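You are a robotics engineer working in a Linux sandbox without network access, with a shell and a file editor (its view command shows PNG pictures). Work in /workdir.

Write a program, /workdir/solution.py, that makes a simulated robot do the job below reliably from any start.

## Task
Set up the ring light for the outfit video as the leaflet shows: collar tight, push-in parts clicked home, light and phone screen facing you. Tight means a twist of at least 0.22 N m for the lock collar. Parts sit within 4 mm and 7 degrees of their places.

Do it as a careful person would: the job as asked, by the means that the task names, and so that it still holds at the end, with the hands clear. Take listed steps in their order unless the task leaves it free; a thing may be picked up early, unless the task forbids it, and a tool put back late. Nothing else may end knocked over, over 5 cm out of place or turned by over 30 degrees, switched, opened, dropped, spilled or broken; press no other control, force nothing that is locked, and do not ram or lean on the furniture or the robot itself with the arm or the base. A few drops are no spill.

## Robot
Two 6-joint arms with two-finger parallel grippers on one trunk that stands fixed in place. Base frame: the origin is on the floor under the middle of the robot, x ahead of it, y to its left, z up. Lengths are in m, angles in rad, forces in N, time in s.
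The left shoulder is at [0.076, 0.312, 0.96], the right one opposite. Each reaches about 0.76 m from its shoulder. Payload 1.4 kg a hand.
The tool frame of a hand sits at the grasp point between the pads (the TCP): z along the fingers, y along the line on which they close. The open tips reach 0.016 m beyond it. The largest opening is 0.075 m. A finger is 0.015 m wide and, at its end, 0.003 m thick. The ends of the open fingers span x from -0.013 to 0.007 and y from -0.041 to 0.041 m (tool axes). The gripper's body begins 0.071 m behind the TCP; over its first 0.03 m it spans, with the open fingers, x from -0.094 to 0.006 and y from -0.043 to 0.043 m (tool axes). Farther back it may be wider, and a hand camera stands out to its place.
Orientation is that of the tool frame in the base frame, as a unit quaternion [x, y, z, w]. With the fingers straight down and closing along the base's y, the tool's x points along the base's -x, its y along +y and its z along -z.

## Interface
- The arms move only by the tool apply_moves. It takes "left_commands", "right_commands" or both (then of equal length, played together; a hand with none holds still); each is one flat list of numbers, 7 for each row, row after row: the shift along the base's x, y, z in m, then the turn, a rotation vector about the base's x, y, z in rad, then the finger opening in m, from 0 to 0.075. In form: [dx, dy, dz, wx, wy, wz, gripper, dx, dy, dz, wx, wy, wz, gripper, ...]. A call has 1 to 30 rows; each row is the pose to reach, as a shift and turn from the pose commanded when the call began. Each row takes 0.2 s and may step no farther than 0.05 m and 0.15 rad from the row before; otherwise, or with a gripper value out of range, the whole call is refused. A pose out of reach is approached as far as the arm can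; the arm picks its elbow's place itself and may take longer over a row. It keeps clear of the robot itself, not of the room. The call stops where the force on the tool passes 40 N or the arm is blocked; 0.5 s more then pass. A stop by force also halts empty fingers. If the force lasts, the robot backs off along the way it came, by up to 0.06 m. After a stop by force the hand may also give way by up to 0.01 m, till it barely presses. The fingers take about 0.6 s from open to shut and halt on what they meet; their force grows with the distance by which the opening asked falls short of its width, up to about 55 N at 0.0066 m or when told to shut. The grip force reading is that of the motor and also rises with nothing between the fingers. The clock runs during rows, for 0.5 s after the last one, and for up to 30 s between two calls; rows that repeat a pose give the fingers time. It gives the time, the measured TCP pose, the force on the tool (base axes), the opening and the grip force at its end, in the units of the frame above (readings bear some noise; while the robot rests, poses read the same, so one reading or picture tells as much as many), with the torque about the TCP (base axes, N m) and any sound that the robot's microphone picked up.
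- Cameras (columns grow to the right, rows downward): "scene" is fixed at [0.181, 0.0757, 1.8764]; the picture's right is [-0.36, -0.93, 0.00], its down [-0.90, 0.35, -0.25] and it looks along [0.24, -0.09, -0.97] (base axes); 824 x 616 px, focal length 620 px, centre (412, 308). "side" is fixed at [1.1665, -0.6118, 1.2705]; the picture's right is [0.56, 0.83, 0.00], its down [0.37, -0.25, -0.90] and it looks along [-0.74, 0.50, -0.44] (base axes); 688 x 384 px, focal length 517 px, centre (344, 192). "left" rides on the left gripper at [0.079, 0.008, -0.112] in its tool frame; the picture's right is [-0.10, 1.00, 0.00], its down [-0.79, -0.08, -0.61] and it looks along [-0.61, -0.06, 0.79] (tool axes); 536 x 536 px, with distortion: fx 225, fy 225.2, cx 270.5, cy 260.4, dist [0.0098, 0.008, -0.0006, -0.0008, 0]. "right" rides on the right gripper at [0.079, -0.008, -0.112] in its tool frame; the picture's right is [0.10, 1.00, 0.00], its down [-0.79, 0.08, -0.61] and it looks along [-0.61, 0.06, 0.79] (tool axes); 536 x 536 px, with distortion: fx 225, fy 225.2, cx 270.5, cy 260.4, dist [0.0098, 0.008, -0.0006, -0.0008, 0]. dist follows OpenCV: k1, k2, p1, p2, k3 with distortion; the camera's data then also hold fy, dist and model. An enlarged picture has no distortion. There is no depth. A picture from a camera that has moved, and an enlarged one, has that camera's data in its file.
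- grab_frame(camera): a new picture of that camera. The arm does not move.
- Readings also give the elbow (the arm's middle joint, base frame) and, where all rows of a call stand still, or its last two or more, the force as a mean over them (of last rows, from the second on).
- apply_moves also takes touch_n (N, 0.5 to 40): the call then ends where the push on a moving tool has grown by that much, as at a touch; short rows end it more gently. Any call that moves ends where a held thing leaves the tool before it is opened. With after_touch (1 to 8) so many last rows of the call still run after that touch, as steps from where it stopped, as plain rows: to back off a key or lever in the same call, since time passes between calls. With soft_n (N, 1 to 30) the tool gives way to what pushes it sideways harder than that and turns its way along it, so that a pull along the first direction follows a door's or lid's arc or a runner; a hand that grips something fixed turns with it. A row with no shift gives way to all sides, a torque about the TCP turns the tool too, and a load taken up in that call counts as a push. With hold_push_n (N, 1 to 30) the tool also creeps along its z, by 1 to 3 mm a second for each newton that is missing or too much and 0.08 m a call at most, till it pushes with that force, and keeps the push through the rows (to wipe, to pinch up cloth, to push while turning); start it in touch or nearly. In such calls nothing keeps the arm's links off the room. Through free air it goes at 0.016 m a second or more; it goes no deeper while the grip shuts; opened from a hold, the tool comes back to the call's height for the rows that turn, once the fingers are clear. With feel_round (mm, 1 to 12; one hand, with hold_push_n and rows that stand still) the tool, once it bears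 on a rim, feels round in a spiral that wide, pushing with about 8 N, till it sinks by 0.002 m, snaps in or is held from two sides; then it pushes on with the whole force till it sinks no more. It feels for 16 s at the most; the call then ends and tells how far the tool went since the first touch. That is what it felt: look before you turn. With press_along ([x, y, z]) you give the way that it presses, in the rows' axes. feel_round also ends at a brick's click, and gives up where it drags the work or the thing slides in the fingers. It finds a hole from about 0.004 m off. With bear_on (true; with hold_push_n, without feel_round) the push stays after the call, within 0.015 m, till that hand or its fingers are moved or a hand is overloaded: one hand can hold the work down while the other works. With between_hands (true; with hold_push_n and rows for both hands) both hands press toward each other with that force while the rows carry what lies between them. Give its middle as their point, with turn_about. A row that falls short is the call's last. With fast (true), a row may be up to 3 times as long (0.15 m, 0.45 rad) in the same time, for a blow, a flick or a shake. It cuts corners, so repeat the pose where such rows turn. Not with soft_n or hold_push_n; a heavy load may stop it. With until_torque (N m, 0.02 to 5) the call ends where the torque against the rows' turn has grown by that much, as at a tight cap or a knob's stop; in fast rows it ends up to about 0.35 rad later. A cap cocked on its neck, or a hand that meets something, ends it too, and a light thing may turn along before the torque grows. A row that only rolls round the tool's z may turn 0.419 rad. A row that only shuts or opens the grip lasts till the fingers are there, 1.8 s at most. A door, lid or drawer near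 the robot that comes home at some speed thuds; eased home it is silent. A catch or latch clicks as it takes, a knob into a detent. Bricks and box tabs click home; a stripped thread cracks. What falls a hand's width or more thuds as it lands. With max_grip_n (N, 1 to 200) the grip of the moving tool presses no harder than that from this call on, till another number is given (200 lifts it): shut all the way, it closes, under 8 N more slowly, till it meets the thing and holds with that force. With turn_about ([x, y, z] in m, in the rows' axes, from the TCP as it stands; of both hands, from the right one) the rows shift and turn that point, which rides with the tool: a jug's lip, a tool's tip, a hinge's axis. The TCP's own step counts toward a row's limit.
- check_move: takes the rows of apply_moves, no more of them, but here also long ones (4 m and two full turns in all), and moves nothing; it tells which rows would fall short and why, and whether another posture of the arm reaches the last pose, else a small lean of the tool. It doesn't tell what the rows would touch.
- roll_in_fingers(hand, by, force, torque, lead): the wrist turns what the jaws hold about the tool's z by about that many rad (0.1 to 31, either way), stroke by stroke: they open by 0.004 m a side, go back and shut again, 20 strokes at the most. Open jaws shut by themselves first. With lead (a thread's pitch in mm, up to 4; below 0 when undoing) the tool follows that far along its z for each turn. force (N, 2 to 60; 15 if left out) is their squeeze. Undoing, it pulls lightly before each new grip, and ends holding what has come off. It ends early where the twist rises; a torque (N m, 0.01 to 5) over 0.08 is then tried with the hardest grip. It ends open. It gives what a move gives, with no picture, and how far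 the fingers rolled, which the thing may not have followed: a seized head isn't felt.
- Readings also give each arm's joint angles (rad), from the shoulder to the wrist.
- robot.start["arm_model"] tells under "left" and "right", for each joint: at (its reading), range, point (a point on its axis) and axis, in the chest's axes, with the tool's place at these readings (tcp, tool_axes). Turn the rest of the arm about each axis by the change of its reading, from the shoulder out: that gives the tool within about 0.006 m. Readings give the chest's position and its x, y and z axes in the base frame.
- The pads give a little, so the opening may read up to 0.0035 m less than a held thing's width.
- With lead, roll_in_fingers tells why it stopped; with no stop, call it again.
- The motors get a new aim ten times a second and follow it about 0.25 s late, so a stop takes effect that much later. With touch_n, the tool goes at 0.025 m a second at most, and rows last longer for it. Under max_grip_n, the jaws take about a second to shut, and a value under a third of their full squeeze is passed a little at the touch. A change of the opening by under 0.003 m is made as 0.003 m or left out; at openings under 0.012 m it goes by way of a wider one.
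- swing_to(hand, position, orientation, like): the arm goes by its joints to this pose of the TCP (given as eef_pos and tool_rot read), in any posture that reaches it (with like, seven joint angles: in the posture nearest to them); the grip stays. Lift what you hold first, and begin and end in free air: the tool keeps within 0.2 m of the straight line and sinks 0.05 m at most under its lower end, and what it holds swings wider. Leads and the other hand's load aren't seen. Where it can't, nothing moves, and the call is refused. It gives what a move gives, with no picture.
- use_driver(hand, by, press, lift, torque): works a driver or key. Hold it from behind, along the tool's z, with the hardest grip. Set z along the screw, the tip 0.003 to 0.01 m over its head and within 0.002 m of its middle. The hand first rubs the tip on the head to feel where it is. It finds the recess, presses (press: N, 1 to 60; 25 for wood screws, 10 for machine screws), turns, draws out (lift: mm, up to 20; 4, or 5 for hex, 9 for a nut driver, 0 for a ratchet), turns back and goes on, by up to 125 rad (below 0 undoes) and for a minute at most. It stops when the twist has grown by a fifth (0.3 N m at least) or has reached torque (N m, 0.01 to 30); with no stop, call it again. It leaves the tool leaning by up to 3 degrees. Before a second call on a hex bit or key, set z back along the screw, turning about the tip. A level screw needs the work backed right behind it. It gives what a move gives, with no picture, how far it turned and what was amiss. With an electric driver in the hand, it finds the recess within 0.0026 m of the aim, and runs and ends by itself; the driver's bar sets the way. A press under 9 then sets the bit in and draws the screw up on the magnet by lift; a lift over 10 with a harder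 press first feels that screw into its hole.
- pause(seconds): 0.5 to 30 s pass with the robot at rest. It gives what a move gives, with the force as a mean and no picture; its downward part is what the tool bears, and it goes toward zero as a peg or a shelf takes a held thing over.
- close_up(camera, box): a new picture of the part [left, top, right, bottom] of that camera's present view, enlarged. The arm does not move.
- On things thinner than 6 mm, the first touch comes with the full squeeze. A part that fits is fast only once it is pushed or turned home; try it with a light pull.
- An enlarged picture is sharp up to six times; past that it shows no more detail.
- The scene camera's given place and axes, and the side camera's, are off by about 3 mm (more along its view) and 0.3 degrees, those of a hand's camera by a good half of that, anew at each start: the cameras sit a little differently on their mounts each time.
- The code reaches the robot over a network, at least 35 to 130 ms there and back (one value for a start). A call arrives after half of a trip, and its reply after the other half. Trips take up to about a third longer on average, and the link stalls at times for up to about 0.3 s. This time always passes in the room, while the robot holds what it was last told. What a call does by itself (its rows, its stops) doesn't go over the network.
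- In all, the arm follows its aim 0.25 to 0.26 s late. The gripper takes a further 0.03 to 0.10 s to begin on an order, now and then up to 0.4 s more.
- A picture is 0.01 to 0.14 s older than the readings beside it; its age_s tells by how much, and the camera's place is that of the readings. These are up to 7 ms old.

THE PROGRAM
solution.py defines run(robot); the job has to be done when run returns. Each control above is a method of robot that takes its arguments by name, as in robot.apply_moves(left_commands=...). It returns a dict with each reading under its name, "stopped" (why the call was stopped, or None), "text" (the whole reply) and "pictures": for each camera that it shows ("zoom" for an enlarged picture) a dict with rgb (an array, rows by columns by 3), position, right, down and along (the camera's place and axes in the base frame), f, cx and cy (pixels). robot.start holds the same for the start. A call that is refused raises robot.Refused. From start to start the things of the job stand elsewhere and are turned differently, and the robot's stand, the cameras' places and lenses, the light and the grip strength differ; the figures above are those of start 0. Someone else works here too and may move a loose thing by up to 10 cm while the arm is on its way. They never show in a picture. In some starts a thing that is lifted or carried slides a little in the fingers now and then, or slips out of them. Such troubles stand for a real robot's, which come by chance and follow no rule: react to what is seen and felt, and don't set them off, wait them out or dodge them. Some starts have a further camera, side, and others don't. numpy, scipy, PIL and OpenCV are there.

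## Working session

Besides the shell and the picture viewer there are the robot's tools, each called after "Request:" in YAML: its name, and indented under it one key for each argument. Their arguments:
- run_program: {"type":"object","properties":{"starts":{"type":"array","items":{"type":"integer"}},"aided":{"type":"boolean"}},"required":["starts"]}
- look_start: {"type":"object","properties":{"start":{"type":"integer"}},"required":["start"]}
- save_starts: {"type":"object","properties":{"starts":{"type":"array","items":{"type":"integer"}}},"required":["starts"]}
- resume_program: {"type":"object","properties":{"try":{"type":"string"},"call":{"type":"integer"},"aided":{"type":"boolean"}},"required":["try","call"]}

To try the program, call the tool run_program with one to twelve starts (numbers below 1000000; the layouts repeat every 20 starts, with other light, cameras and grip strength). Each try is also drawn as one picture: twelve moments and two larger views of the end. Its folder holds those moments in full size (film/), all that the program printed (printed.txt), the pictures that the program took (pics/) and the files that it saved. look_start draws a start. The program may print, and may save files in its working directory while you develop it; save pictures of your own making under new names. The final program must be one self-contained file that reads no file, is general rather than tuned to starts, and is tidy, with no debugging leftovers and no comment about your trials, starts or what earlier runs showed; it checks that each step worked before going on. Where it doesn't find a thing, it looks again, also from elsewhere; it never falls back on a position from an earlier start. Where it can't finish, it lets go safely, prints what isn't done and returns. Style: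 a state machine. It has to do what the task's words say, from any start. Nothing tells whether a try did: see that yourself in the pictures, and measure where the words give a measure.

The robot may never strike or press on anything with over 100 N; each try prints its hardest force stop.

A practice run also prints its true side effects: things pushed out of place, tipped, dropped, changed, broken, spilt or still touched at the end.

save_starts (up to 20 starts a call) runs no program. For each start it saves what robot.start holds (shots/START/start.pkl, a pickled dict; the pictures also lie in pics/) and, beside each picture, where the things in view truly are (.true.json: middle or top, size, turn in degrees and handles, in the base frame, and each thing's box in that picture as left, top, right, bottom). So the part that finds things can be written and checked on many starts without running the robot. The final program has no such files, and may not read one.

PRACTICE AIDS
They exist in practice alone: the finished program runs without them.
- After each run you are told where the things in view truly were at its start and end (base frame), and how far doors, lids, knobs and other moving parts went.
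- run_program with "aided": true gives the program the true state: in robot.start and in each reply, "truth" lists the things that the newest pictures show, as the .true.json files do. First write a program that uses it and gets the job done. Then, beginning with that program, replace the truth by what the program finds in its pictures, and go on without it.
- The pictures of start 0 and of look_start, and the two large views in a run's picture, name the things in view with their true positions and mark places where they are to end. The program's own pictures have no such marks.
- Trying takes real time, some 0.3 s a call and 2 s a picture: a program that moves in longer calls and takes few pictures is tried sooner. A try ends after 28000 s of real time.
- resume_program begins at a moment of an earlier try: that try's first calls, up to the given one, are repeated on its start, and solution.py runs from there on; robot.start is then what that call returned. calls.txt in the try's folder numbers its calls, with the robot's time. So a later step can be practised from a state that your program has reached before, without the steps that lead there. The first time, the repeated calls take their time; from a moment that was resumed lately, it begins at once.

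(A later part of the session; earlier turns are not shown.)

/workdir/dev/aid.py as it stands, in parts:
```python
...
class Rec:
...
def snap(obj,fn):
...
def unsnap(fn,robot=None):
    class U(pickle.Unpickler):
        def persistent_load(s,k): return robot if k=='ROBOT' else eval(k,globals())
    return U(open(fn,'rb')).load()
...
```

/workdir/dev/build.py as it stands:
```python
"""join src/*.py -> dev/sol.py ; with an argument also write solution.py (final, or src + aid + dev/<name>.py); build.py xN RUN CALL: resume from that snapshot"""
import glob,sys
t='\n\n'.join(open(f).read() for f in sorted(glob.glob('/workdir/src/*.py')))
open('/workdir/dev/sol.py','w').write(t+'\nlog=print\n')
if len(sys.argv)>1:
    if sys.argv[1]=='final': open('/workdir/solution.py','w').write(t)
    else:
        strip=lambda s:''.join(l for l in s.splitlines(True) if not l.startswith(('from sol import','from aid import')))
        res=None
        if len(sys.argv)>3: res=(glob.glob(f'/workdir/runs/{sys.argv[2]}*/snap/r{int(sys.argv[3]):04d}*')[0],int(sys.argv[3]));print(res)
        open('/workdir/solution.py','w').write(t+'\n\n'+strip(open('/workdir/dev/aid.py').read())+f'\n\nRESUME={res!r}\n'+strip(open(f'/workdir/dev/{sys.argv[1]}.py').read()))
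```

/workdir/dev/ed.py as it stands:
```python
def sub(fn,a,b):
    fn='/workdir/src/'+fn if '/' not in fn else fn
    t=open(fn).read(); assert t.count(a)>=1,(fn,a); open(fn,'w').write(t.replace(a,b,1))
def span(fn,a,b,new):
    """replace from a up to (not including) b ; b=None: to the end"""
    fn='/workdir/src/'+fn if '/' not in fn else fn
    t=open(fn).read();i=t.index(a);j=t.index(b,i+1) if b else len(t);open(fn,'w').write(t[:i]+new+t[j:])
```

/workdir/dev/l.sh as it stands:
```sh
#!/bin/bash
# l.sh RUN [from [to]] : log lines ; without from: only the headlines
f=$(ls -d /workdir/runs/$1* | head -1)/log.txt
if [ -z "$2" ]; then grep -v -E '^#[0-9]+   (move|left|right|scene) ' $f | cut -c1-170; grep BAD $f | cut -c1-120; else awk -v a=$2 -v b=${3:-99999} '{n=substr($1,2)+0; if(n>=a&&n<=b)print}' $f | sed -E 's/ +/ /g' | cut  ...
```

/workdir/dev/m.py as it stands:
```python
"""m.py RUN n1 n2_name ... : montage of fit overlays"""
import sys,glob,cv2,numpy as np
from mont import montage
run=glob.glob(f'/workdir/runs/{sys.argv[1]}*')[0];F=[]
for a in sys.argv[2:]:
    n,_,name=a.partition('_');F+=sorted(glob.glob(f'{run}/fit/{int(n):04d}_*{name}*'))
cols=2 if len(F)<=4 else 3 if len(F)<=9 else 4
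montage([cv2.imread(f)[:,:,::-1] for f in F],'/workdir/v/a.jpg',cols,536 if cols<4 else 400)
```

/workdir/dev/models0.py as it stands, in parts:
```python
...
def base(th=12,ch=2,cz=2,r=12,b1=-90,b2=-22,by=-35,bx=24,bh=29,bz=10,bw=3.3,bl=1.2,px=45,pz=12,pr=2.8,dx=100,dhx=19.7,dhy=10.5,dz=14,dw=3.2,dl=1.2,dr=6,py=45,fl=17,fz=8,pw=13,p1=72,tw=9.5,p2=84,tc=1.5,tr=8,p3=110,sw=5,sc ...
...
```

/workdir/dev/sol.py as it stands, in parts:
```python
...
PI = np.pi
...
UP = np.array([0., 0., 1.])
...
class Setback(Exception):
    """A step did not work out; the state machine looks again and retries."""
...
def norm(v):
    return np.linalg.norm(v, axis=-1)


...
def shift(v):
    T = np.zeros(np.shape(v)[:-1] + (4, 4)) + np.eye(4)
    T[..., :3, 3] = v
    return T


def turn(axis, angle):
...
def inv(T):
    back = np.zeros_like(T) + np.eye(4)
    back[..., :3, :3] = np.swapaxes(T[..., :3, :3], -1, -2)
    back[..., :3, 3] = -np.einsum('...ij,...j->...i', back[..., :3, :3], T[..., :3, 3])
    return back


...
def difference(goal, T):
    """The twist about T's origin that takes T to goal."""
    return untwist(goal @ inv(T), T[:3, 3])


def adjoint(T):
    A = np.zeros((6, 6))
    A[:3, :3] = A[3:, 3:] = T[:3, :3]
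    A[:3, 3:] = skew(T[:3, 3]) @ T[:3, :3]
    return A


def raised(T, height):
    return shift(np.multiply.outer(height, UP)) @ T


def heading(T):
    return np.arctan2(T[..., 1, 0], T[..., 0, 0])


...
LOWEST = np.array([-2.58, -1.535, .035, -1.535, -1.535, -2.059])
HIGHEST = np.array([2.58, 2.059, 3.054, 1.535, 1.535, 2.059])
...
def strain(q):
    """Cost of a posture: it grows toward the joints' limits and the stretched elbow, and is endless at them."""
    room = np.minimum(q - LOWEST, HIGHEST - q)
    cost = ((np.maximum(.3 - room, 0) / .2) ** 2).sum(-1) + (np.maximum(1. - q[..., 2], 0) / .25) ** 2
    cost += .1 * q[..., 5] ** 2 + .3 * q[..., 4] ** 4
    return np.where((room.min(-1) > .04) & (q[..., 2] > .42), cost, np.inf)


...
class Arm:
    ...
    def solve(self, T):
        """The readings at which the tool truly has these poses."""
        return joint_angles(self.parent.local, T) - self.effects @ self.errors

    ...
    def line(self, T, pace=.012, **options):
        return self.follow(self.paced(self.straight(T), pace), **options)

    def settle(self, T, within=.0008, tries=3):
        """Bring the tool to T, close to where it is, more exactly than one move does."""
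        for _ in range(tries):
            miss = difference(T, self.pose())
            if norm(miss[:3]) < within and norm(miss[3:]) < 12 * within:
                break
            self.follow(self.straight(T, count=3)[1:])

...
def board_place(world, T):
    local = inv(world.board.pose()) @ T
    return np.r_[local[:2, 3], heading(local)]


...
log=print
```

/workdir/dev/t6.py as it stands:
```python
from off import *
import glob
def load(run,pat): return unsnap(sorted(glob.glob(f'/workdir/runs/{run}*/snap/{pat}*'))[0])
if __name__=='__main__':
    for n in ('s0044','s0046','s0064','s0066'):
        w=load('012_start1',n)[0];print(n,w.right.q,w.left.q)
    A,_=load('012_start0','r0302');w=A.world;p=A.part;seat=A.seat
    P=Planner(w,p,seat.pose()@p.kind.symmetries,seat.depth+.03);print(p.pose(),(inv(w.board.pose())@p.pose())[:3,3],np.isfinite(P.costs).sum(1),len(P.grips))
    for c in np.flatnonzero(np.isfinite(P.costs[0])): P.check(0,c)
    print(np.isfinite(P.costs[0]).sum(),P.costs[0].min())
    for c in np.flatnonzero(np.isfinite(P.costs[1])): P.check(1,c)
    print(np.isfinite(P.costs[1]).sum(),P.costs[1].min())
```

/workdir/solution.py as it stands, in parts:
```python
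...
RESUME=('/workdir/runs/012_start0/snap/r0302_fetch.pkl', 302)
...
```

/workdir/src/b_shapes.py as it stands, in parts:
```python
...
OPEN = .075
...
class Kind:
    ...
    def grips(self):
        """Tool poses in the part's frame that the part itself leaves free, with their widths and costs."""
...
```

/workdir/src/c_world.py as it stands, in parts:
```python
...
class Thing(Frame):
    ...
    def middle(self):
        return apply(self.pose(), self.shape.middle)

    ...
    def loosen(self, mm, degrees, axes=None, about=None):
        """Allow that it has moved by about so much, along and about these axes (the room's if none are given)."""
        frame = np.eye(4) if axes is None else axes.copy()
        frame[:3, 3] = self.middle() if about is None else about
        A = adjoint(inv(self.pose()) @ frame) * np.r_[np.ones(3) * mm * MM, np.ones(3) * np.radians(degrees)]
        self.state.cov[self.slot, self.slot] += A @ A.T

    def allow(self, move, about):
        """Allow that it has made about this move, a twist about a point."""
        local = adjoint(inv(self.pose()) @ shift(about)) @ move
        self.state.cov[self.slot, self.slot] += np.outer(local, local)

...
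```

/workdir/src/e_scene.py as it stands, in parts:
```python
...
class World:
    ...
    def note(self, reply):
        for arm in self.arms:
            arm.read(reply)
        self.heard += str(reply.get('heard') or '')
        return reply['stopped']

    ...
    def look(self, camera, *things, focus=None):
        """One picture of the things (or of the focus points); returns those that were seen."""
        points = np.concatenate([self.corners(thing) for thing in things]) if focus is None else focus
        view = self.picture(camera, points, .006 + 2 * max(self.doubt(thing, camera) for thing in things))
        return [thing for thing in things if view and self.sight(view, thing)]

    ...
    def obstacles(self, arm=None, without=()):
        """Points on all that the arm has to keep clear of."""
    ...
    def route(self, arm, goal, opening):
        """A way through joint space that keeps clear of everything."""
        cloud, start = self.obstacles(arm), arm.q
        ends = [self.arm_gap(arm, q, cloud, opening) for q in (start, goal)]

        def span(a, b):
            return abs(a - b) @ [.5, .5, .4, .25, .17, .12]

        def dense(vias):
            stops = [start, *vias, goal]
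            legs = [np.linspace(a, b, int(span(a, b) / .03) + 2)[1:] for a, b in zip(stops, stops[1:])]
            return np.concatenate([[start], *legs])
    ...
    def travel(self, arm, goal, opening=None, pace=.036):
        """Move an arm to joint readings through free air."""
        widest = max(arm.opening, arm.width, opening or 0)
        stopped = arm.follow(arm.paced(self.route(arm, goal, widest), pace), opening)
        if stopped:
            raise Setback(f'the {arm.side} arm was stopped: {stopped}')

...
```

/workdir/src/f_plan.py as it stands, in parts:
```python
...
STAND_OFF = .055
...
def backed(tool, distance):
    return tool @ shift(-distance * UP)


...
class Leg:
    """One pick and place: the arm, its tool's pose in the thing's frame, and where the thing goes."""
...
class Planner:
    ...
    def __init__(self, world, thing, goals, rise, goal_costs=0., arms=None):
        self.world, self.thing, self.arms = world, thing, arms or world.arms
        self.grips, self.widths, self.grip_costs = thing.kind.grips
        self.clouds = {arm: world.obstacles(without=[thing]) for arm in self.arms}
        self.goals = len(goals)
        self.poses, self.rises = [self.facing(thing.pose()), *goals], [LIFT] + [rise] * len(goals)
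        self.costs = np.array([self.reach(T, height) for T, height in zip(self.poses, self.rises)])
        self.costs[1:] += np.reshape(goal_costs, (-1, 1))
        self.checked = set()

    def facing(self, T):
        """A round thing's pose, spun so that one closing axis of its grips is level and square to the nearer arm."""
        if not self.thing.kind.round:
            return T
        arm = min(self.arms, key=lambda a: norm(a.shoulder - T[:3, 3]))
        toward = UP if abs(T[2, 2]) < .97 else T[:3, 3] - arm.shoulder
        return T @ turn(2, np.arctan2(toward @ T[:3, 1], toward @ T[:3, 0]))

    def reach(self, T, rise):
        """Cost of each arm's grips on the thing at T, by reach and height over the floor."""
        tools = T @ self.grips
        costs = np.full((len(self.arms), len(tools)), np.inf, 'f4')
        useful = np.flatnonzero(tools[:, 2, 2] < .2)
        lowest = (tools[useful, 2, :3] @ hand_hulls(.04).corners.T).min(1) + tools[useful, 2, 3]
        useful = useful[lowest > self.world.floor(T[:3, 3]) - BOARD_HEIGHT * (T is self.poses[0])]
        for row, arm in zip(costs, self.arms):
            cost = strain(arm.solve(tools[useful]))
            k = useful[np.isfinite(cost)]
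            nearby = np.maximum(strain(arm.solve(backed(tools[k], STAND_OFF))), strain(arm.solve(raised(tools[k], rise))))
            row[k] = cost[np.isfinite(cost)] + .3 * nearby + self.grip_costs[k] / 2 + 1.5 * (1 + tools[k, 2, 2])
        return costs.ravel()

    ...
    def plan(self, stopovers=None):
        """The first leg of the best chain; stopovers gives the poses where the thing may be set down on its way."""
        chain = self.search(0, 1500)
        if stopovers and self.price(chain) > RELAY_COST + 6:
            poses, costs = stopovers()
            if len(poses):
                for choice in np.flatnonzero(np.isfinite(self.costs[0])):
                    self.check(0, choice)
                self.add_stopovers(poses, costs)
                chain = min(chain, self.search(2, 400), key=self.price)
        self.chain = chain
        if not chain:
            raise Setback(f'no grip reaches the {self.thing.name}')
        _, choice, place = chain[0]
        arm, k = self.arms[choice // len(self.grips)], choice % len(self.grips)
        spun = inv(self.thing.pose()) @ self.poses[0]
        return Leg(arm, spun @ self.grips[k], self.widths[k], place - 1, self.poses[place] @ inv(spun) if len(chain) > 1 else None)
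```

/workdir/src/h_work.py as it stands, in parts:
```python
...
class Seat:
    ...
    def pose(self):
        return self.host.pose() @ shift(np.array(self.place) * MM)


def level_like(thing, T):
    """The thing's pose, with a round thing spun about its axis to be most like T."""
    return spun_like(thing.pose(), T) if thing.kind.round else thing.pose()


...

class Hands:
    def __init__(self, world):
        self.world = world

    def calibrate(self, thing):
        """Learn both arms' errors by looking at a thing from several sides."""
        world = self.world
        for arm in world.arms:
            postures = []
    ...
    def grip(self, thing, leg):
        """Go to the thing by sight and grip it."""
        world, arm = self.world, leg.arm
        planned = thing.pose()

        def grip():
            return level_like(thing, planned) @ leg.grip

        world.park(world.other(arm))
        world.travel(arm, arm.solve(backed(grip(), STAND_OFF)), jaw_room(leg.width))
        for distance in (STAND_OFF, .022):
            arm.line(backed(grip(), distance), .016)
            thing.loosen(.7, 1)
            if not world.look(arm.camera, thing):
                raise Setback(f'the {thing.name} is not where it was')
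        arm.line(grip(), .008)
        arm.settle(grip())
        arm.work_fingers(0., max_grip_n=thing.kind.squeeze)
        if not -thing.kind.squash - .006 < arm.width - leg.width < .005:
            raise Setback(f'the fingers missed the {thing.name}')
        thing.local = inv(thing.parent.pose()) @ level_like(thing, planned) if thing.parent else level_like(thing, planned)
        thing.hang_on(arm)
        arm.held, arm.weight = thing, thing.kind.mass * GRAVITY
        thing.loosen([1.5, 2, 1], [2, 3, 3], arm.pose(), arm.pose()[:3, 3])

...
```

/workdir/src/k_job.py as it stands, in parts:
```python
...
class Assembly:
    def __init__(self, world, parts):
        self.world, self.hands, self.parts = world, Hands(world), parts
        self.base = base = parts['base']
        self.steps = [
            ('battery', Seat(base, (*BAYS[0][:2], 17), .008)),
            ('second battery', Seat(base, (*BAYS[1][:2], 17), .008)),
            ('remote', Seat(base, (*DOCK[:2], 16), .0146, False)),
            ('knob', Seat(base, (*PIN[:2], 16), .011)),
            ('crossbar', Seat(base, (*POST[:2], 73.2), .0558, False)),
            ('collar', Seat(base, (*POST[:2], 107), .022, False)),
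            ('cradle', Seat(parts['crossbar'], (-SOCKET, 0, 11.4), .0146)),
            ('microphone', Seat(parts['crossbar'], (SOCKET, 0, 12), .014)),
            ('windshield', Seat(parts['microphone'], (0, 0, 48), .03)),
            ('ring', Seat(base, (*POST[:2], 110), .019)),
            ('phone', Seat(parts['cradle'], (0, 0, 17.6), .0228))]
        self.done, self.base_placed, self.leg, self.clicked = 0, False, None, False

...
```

```bash
cd /workdir/dev; ./l.sh 013; ./l.sh 013 372; ls ../runs/013_start0/pics | tail -3; python m.py 013 375 377 383 385
```

```text
#302 STATE fetch 3 t 435.2
#302 PLAN knob right legs 1 price 6.9 w 0.026000000000000002 tilt 20 -> 20 cpu1.0
#314 STATE insert 3 t 451.8
#330 HEIGHT [-0.65  0.06  0.56 -5.94  7.97  0.22]
#332 SAYS ['heard: snap']
#335 STATE inspect 3 t 477.4
#336 SEATED knob True [ 41.61 -36.62  15.73] tilt [0.01 0.01 1.  ]
#336 STATE fetch 4 t 477.4
#336 PLAN crossbar right legs 1 price 16.2 w 0.027 tilt 29 -> 30 cpu0.3
#349 STATE insert 4 t 497.2
#366 HEIGHT [-0.82 -0.21  1.4  22.65 -6.24 -1.06]
#368 STATE inspect 4 t 525.0
#369 SEATED crossbar False [ 0.56 44.22 74.88] tilt [-0.  0.  1.]
#369 STATE fetch 5 t 525.0
#369 PLAN collar right legs 1 price 3.0 w 0.038 tilt 20 -> 20 cpu0.5
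#382 STATE insert 5 t 544.3
#386 SETBACK the right arm cannot reach there
#319   scene knob BAD moved [0. 0. 0.] 0.0deg err [ 0.2  0.8 -0.7] cpu0.0
#323   scene knob BAD moved [0. 0. 0.] 0.0deg err [0.7 0.3 0.2] cpu0.0
#372 move right 3 line grip at [ 562. -398. 804.] short [-1.7 -0.4 -0.8] 0.3deg F [ 2. -0. -0.] w56.1
#373 right collar ok q0.68 s7 n427 moved [-4.9 -5.4 -0.8] 0.8deg err [4.8 6.1 0.5] cpu0.1
#374 move right 5 line grip at [ 564. -405. 770.] short [ 2.6 -1.6 2.6] 0.5deg F [-4. 1. 2.] w56.1
#375 right collar ok q0.71 s1 n383 moved [-1.5 -1.7 -1. ] 0.3deg err [4.4 5.4 0.2] cpu0.0
#376 move right 5 line grip at [ 574. -413. 754.] short [-2.2 1. -2.6] 0.4deg F [-6. 2. 1.] w56.1
#377 move right 2 settle grip at [ 571. -412. 751.] short [ 0.6 -0.6 1.5] 0.2deg F [-3. 1. 2.] w56.1
#378 move right 2 settle grip at [ 572. -412. 754.] short [-1.2 -1.3 -2.5] 0.2deg F [ 0. -0. -2.] w56.1
#379 move right 2 settle grip at [ 572. -412. 749.] short [0.4 0.5 2.7] 0.2deg F [ 4. -1. -1.] w56.1
#381 move right 6 line take at [ 567. -413. 777.] short [2.6 0.6 5.5] 0.8deg F [ 0. -0. -3.] w37.0
#382 right collar ok q0.71 s1 n345 moved [-1.3 -2.6 1.2] 0.6deg err [ 3.6 3.1 -1. ] cpu0.1
#382 STATE insert 5 t 544.3
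#385 move right 62 travel line_up at [ 515. -266. 892.] short [-37.9 115.1 14.6] 72.7deg F [ 1. -2. -1.] w37.0
#386 right base ok q0.68 s1 n204 moved [-0.5 1.9 -0.2] 0.3deg err [0.9 0.7 0.7] cpu0.2
#386 right collar ok q0.69 s0 n369 moved [ 0.2 -0.1 0.3] 0.1deg err [ 1.3 0.9 -0.2] cpu0.0
#386 SETBACK the right arm cannot reach there
427_zoom.png
432_zoom.json
432_zoom.png
```

```bash
cd /workdir/dev; cat >> t6.py <<'E'
def moves(run):
    f=open(glob.glob(f'/workdir/runs/{run}*/moves.pkl')[0],'rb');L=[]
    while True:
        try: L.append(pickle.load(f))
        except EOFError: return L
E
OMP_NUM_THREADS=1 python - <<'E'
from t6 import *
m=moves('013')[-1];print(m[0],m[3]);print(m[6][::5]);print(m[6][-1],m[7])
E
grep -E '^#38[345] ' ../runs/013_start0/raw.txt | sed -E 's/left[^|]*\| //g' | cut -c1-420; tail -4 ../runs/013_start0/calls.txt; ls ../runs/012_start0/pics | tail -1;ls ../runs/013_start0/pics | head -12 | tr '\n' ' '
```

```text
385 [-0.21  1.06  1.03  0.78  0.18  0.53]
[[-0.21  1.04  1.01  0.82  0.18  0.53]
 [-0.18  1.    0.93  0.98  0.17  0.32]
 [-0.14  0.99  0.91  1.06  0.15  0.03]
 [-0.09  0.99  0.89  1.14  0.13 -0.27]
 [-0.04  0.99  0.86  1.22  0.11 -0.57]
 [ 0.    0.99  0.84  1.29  0.09 -0.87]
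 [ 0.05  0.98  0.82  1.37  0.07 -1.17]
 [ 0.09  0.98  0.8   1.45  0.05 -1.47]
 [ 0.14  0.98  0.78  1.53  0.04 -1.77]
 [ 0.19  0.97  0.76  1.61  0.02 -2.08]
 [ 0.24  0.97  0.73  1.69 -0.   -2.39]
 [ 0.28  0.97  0.71  1.77 -0.02 -2.7 ]
 [ 0.33  0.97  0.69  1.85 -0.04 -3.01]]
[ 0.33  0.97  0.69  1.85 -0.04 -3.03] [ 0.15  0.89  0.89  1.53 -0.02 -1.94]
#383 apply_moves clock: 551.1 | right_eef_pos: [0.5302, -0.3368, 0.8805] | right_tool_rot: [-0.539, 0.841, -0.026, -0.024] | right_ft_force: [-4.2, -0.2, -1.6] | right_ft_torque: [-0.03, 0.0, -0.05] | right_width: 0.037 | right_grasp_force: 54.8 | right_joint angles: [0.03, 0.983, 0.0, 0.784, 1.389, 1.641, -1.11] | right_elbow: [0.2999, -0.2928, 1.106] | right joints allow a turn about the tool's z of: [0.524, -0.873
#384 apply_moves clock: 553.9 | right_eef_pos: [0.5288, -0.288, 0.8876] | right_tool_rot: [0.806, -0.588, -0.037, 0.056] | right_ft_force: [7.3, 1.7, 0.2] | right_ft_torque: [-0.09, 0.0, -0.02] | right_width: 0.037 | right_grasp_force: 54.9 | right_joint angles: [0.129, 0.976, 0.0, 0.766, 1.532, 1.602, -1.749] | right_elbow: [0.297, -0.269, 1.108] | right hand out of reach, approached as far as the arm can: row 11 (r
#385 apply_moves clock: 555.3 | right_eef_pos: [0.5129, -0.2679, 0.8933] | right_tool_rot: [0.863, -0.497, -0.07, 0.047] | right_ft_force: [1.1, -1.5, -0.7] | right_ft_torque: [-0.02, -0.05, 0.01] | right_width: 0.037 | right_grasp_force: 55.0 | right_joint angles: [0.155, 0.888, 0.0, 0.894, 1.527, 1.555, -1.943] | right_elbow: [0.2819, -0.2649, 1.126] | right joints allow a turn about the tool's z of: [0.0, 0.0] | s
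383 551.1 s apply_moves
384 553.9 s apply_moves
385 555.3 s apply_moves
386 555.4 s close_up
329_zoom.png
346_zoom.json 346_zoom.png 348_zoom.json 348_zoom.png 356_zoom.json 356_zoom.png 358_zoom.json 358_zoom.png 360_zoom.json 360_zoom.png 361_zoom.json 361_zoom.png 
```

```bash
cd /workdir/dev; python - <<'E'
from ed import *
sub('c_world.py','    def allow(self','''    def spin_toward(self, direction):
        """Choose a round thing's frame so that its x axis leans this way."""
        if self.kind.round:
            x, y = direction @ self.pose()[:3, :2]
            spin = turn(2, np.arctan2(y, x))
            self.local = self.local @ spin
            self.state.cov[self.slot] = adjoint(spin.T) @ self.state.cov[self.slot]
            self.state.cov[:, self.slot] = self.state.cov[:, self.slot] @ adjoint(spin)

    def allow(self''')
span('f_plan.py','    def facing(','    def reach(','')
sub('f_plan.py',"        self.poses, self.rises = [self.facing(thing.pose()), *goals]","""        nearer = min(self.arms, key=lambda arm: norm(arm.shoulder - thing.middle()))
        thing.spin_toward(UP if abs(thing.pose()[2, 2]) < .97 else thing.middle() - nearer.shoulder)
        self.poses, self.rises = [thing.pose(), *goals]""")
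span('f_plan.py','        spun = inv(',None,'''        return Leg(arm, self.grips[k], self.widths[k], place - 1, self.poses[place] if len(chain) > 1 else None)
''')
span('h_work.py','def level_like','class Hands','')
sub('h_work.py','''        planned = thing.pose()

        def grip():
            return level_like(thing, planned) @ leg.grip
''','''        planned = thing.pose()

        def grip():
            thing.spin_toward(planned[:3, 0])
            return thing.pose() @ leg.grip
''')
sub('h_work.py',"        thing.local = inv(thing.parent.pose()) @ level_like(thing, planned) if thing.parent else level_like(thing, planned)\n","")
sub('h_work.py','''        for distance in (STAND_OFF, .022):
            arm.line(backed(grip(), distance), .016)
            thing.loosen(.7, 1)
''','''        for distance, drift in ((STAND_OFF, 3), (.022, .7)):
            if distance < STAND_OFF:
                arm.line(backed(grip(), distance), .016)
            thing.loosen([drift, drift, .5], np.array([1, 1, 2]) * min(1, .03 / thing.shape.radius))
''')
sub('e_scene.py','''        cloud, start = self.obstacles(arm), arm.q
''','''        if goal[2] < .3 or (np.minimum(goal - LOWEST, HIGHEST - goal) < 0).any():
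            raise Setback(f'the {arm.side} arm cannot reach there')
        cloud, start = self.obstacles(arm), arm.q
''')
sub('k_job.py',"73.2), .0558","74.5), .0545")
E
cat > x5.py <<'E'
def run(robot):
    A,name=unsnap(RESUME[0],Rec(robot,RESUME[1]));A.steps=Assembly(A.world,A.parts).steps;w=A.world;H=A.hands
    c=A.parts['collar'];c.loosen(5,1);w.look(w.scene,c)
    state=A.fetch
    while A.done<6:
        if state.__name__!='choose': log('STATE',state.__name__)
        state=state()
    snap((A,'screw'),'r%04d_screw'%w.robot.n)
    arm=w.right;base=A.base
    G=shift([0,0,.014])@turn(2,np.arange(24)*PI/12)@turn(1,PI);c.local=shift(c.local[:3,3]);q=arm.solve(c.pose()@G);k=(strain(q)+abs(q[:,5])).argmin();log(q[k])
    w.travel(arm,arm.solve(raised(c.pose()@G[k],.05)),.046)
    for n in range(5):
        c.loosen([.5,.5,2],2);base.loosen(1,1);w.look(arm.camera,base,c);log('COLLAR',c.local[:3,3]*1e3,c.local[:3,2],'base',board_place(w,base.pose())*1e3)
        c.spin_toward(base.pose()[:3,0]);T=shift(c.pose()[:3,3])@turn(2,heading(base.pose()))@G[k]
        arm.line(T,.008);arm.settle(T)
        r=w.robot.roll_in_fingers(hand='right',by=6.28,lead=2.,torque=.3);w.note(r);arm.aim=arm.q.copy();arm.opening=min(arm.width,OPEN);arm.adrift=True
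        log('after',difference(T,arm.pose())*1e3)
        arm.line(raised(arm.pose(),.015))
    c.loosen([.5,.5,2],2);base.loosen(1,1);w.look(arm.camera,base,c);log('COLLAR',c.local[:3,3]*1e3,c.local[:3,2])
E
python build.py x5 013 369
```

```text
('/workdir/runs/013_start0/snap/r0369_fetch.pkl', 369)
```

Request:
resume_program:
  try: "013_start0"
  call: 369
  aided: true

```text
start 0: the program ran to its end; ended at 777 s after 75 calls; force stops 0; side effects: none; picture: runs/014_start0/film.png
truly, at the start (base frame, m): light stand base middle [0.545, 0.0, 0.793], turned -90.0 degrees; shutter remote middle [0.517, -0.205, 0.755], turned 151.0 degrees; crossbar middle [0.411, 0.218, 0.749], turned -97.0 degrees; phone middle [0.485, 0.345, 0.8], turned -90.0 degrees; battery pack middle [0.351, -0.205, 0.742], turned -176.0 degrees; battery pack middle [0.424, -0.313, 0.742], turned 6.0 degrees; dimmer knob middle [0.473, -0.453, 0.729], turned 111.0 degrees; lock collar middle [0.576, -0.414, 0.737], turned 168.0 degrees; ring light middle [0.605, 0.3, 0.82], turned -90.0 degrees; phone cradle middle [0.486, 0.215, 0.768], turned -90.0 degrees; microphone middle [0.654, -0.147, 0.74], turned -107.0 degrees; microphone windshield middle [0.587, -0.35, 0.747], turned -20.0 degrees; floral shorts middle [0.459, 0.569, 0.754], its own corners (two of the hem, then the upper outer ends) [[0.449, 0.523, 0.721], [0.578, 0.532, 0.721], [0.578, 0.636, 0.725], [0.429, 0.662, 0.722]], the middle of its top edge [0.535, 0.589, 0.721], 18% lying open
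truly, at the end (base frame, m): light stand base middle [0.444, -0.203, 0.792], turned 1.0 degrees; shutter remote middle [0.542, -0.238, 0.771], turned 1.0 degrees; crossbar middle [0.443, -0.159, 0.816], turned -3.0 degrees; phone middle [0.483, 0.343, 0.8], turned -89.0 degrees; battery pack middle [0.353, -0.242, 0.757], turned 1.0 degrees; battery pack middle [0.421, -0.24, 0.757], turned -179.0 degrees; dimmer knob middle [0.487, -0.239, 0.754], turned -132.0 degrees; lock collar middle [0.442, -0.159, 0.832], turned -121.0 degrees; ring light middle [0.604, 0.299, 0.82], turned -89.0 degrees; phone cradle middle [0.486, 0.213, 0.768], turned -89.0 degrees; microphone middle [0.661, -0.147, 0.74], turned -16.0 degrees; microphone windshield middle [0.613, -0.35, 0.747], turned -5.0 degrees; beige felt board middle [0.509, -0.002, 0.731], turned -89.0 degrees; leaflet middle [0.805, 0.034, 0.853], turned -85.0 degrees; floral shorts middle [0.459, 0.569, 0.754], its own corners (two of the hem, then the upper outer ends) [[0.449, 0.523, 0.721], [0.578, 0.532, 0.721], [0.578, 0.636, 0.725], [0.429, 0.662, 0.722]], the middle of its top edge [0.535, 0.589, 0.721], 18% lying open
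```

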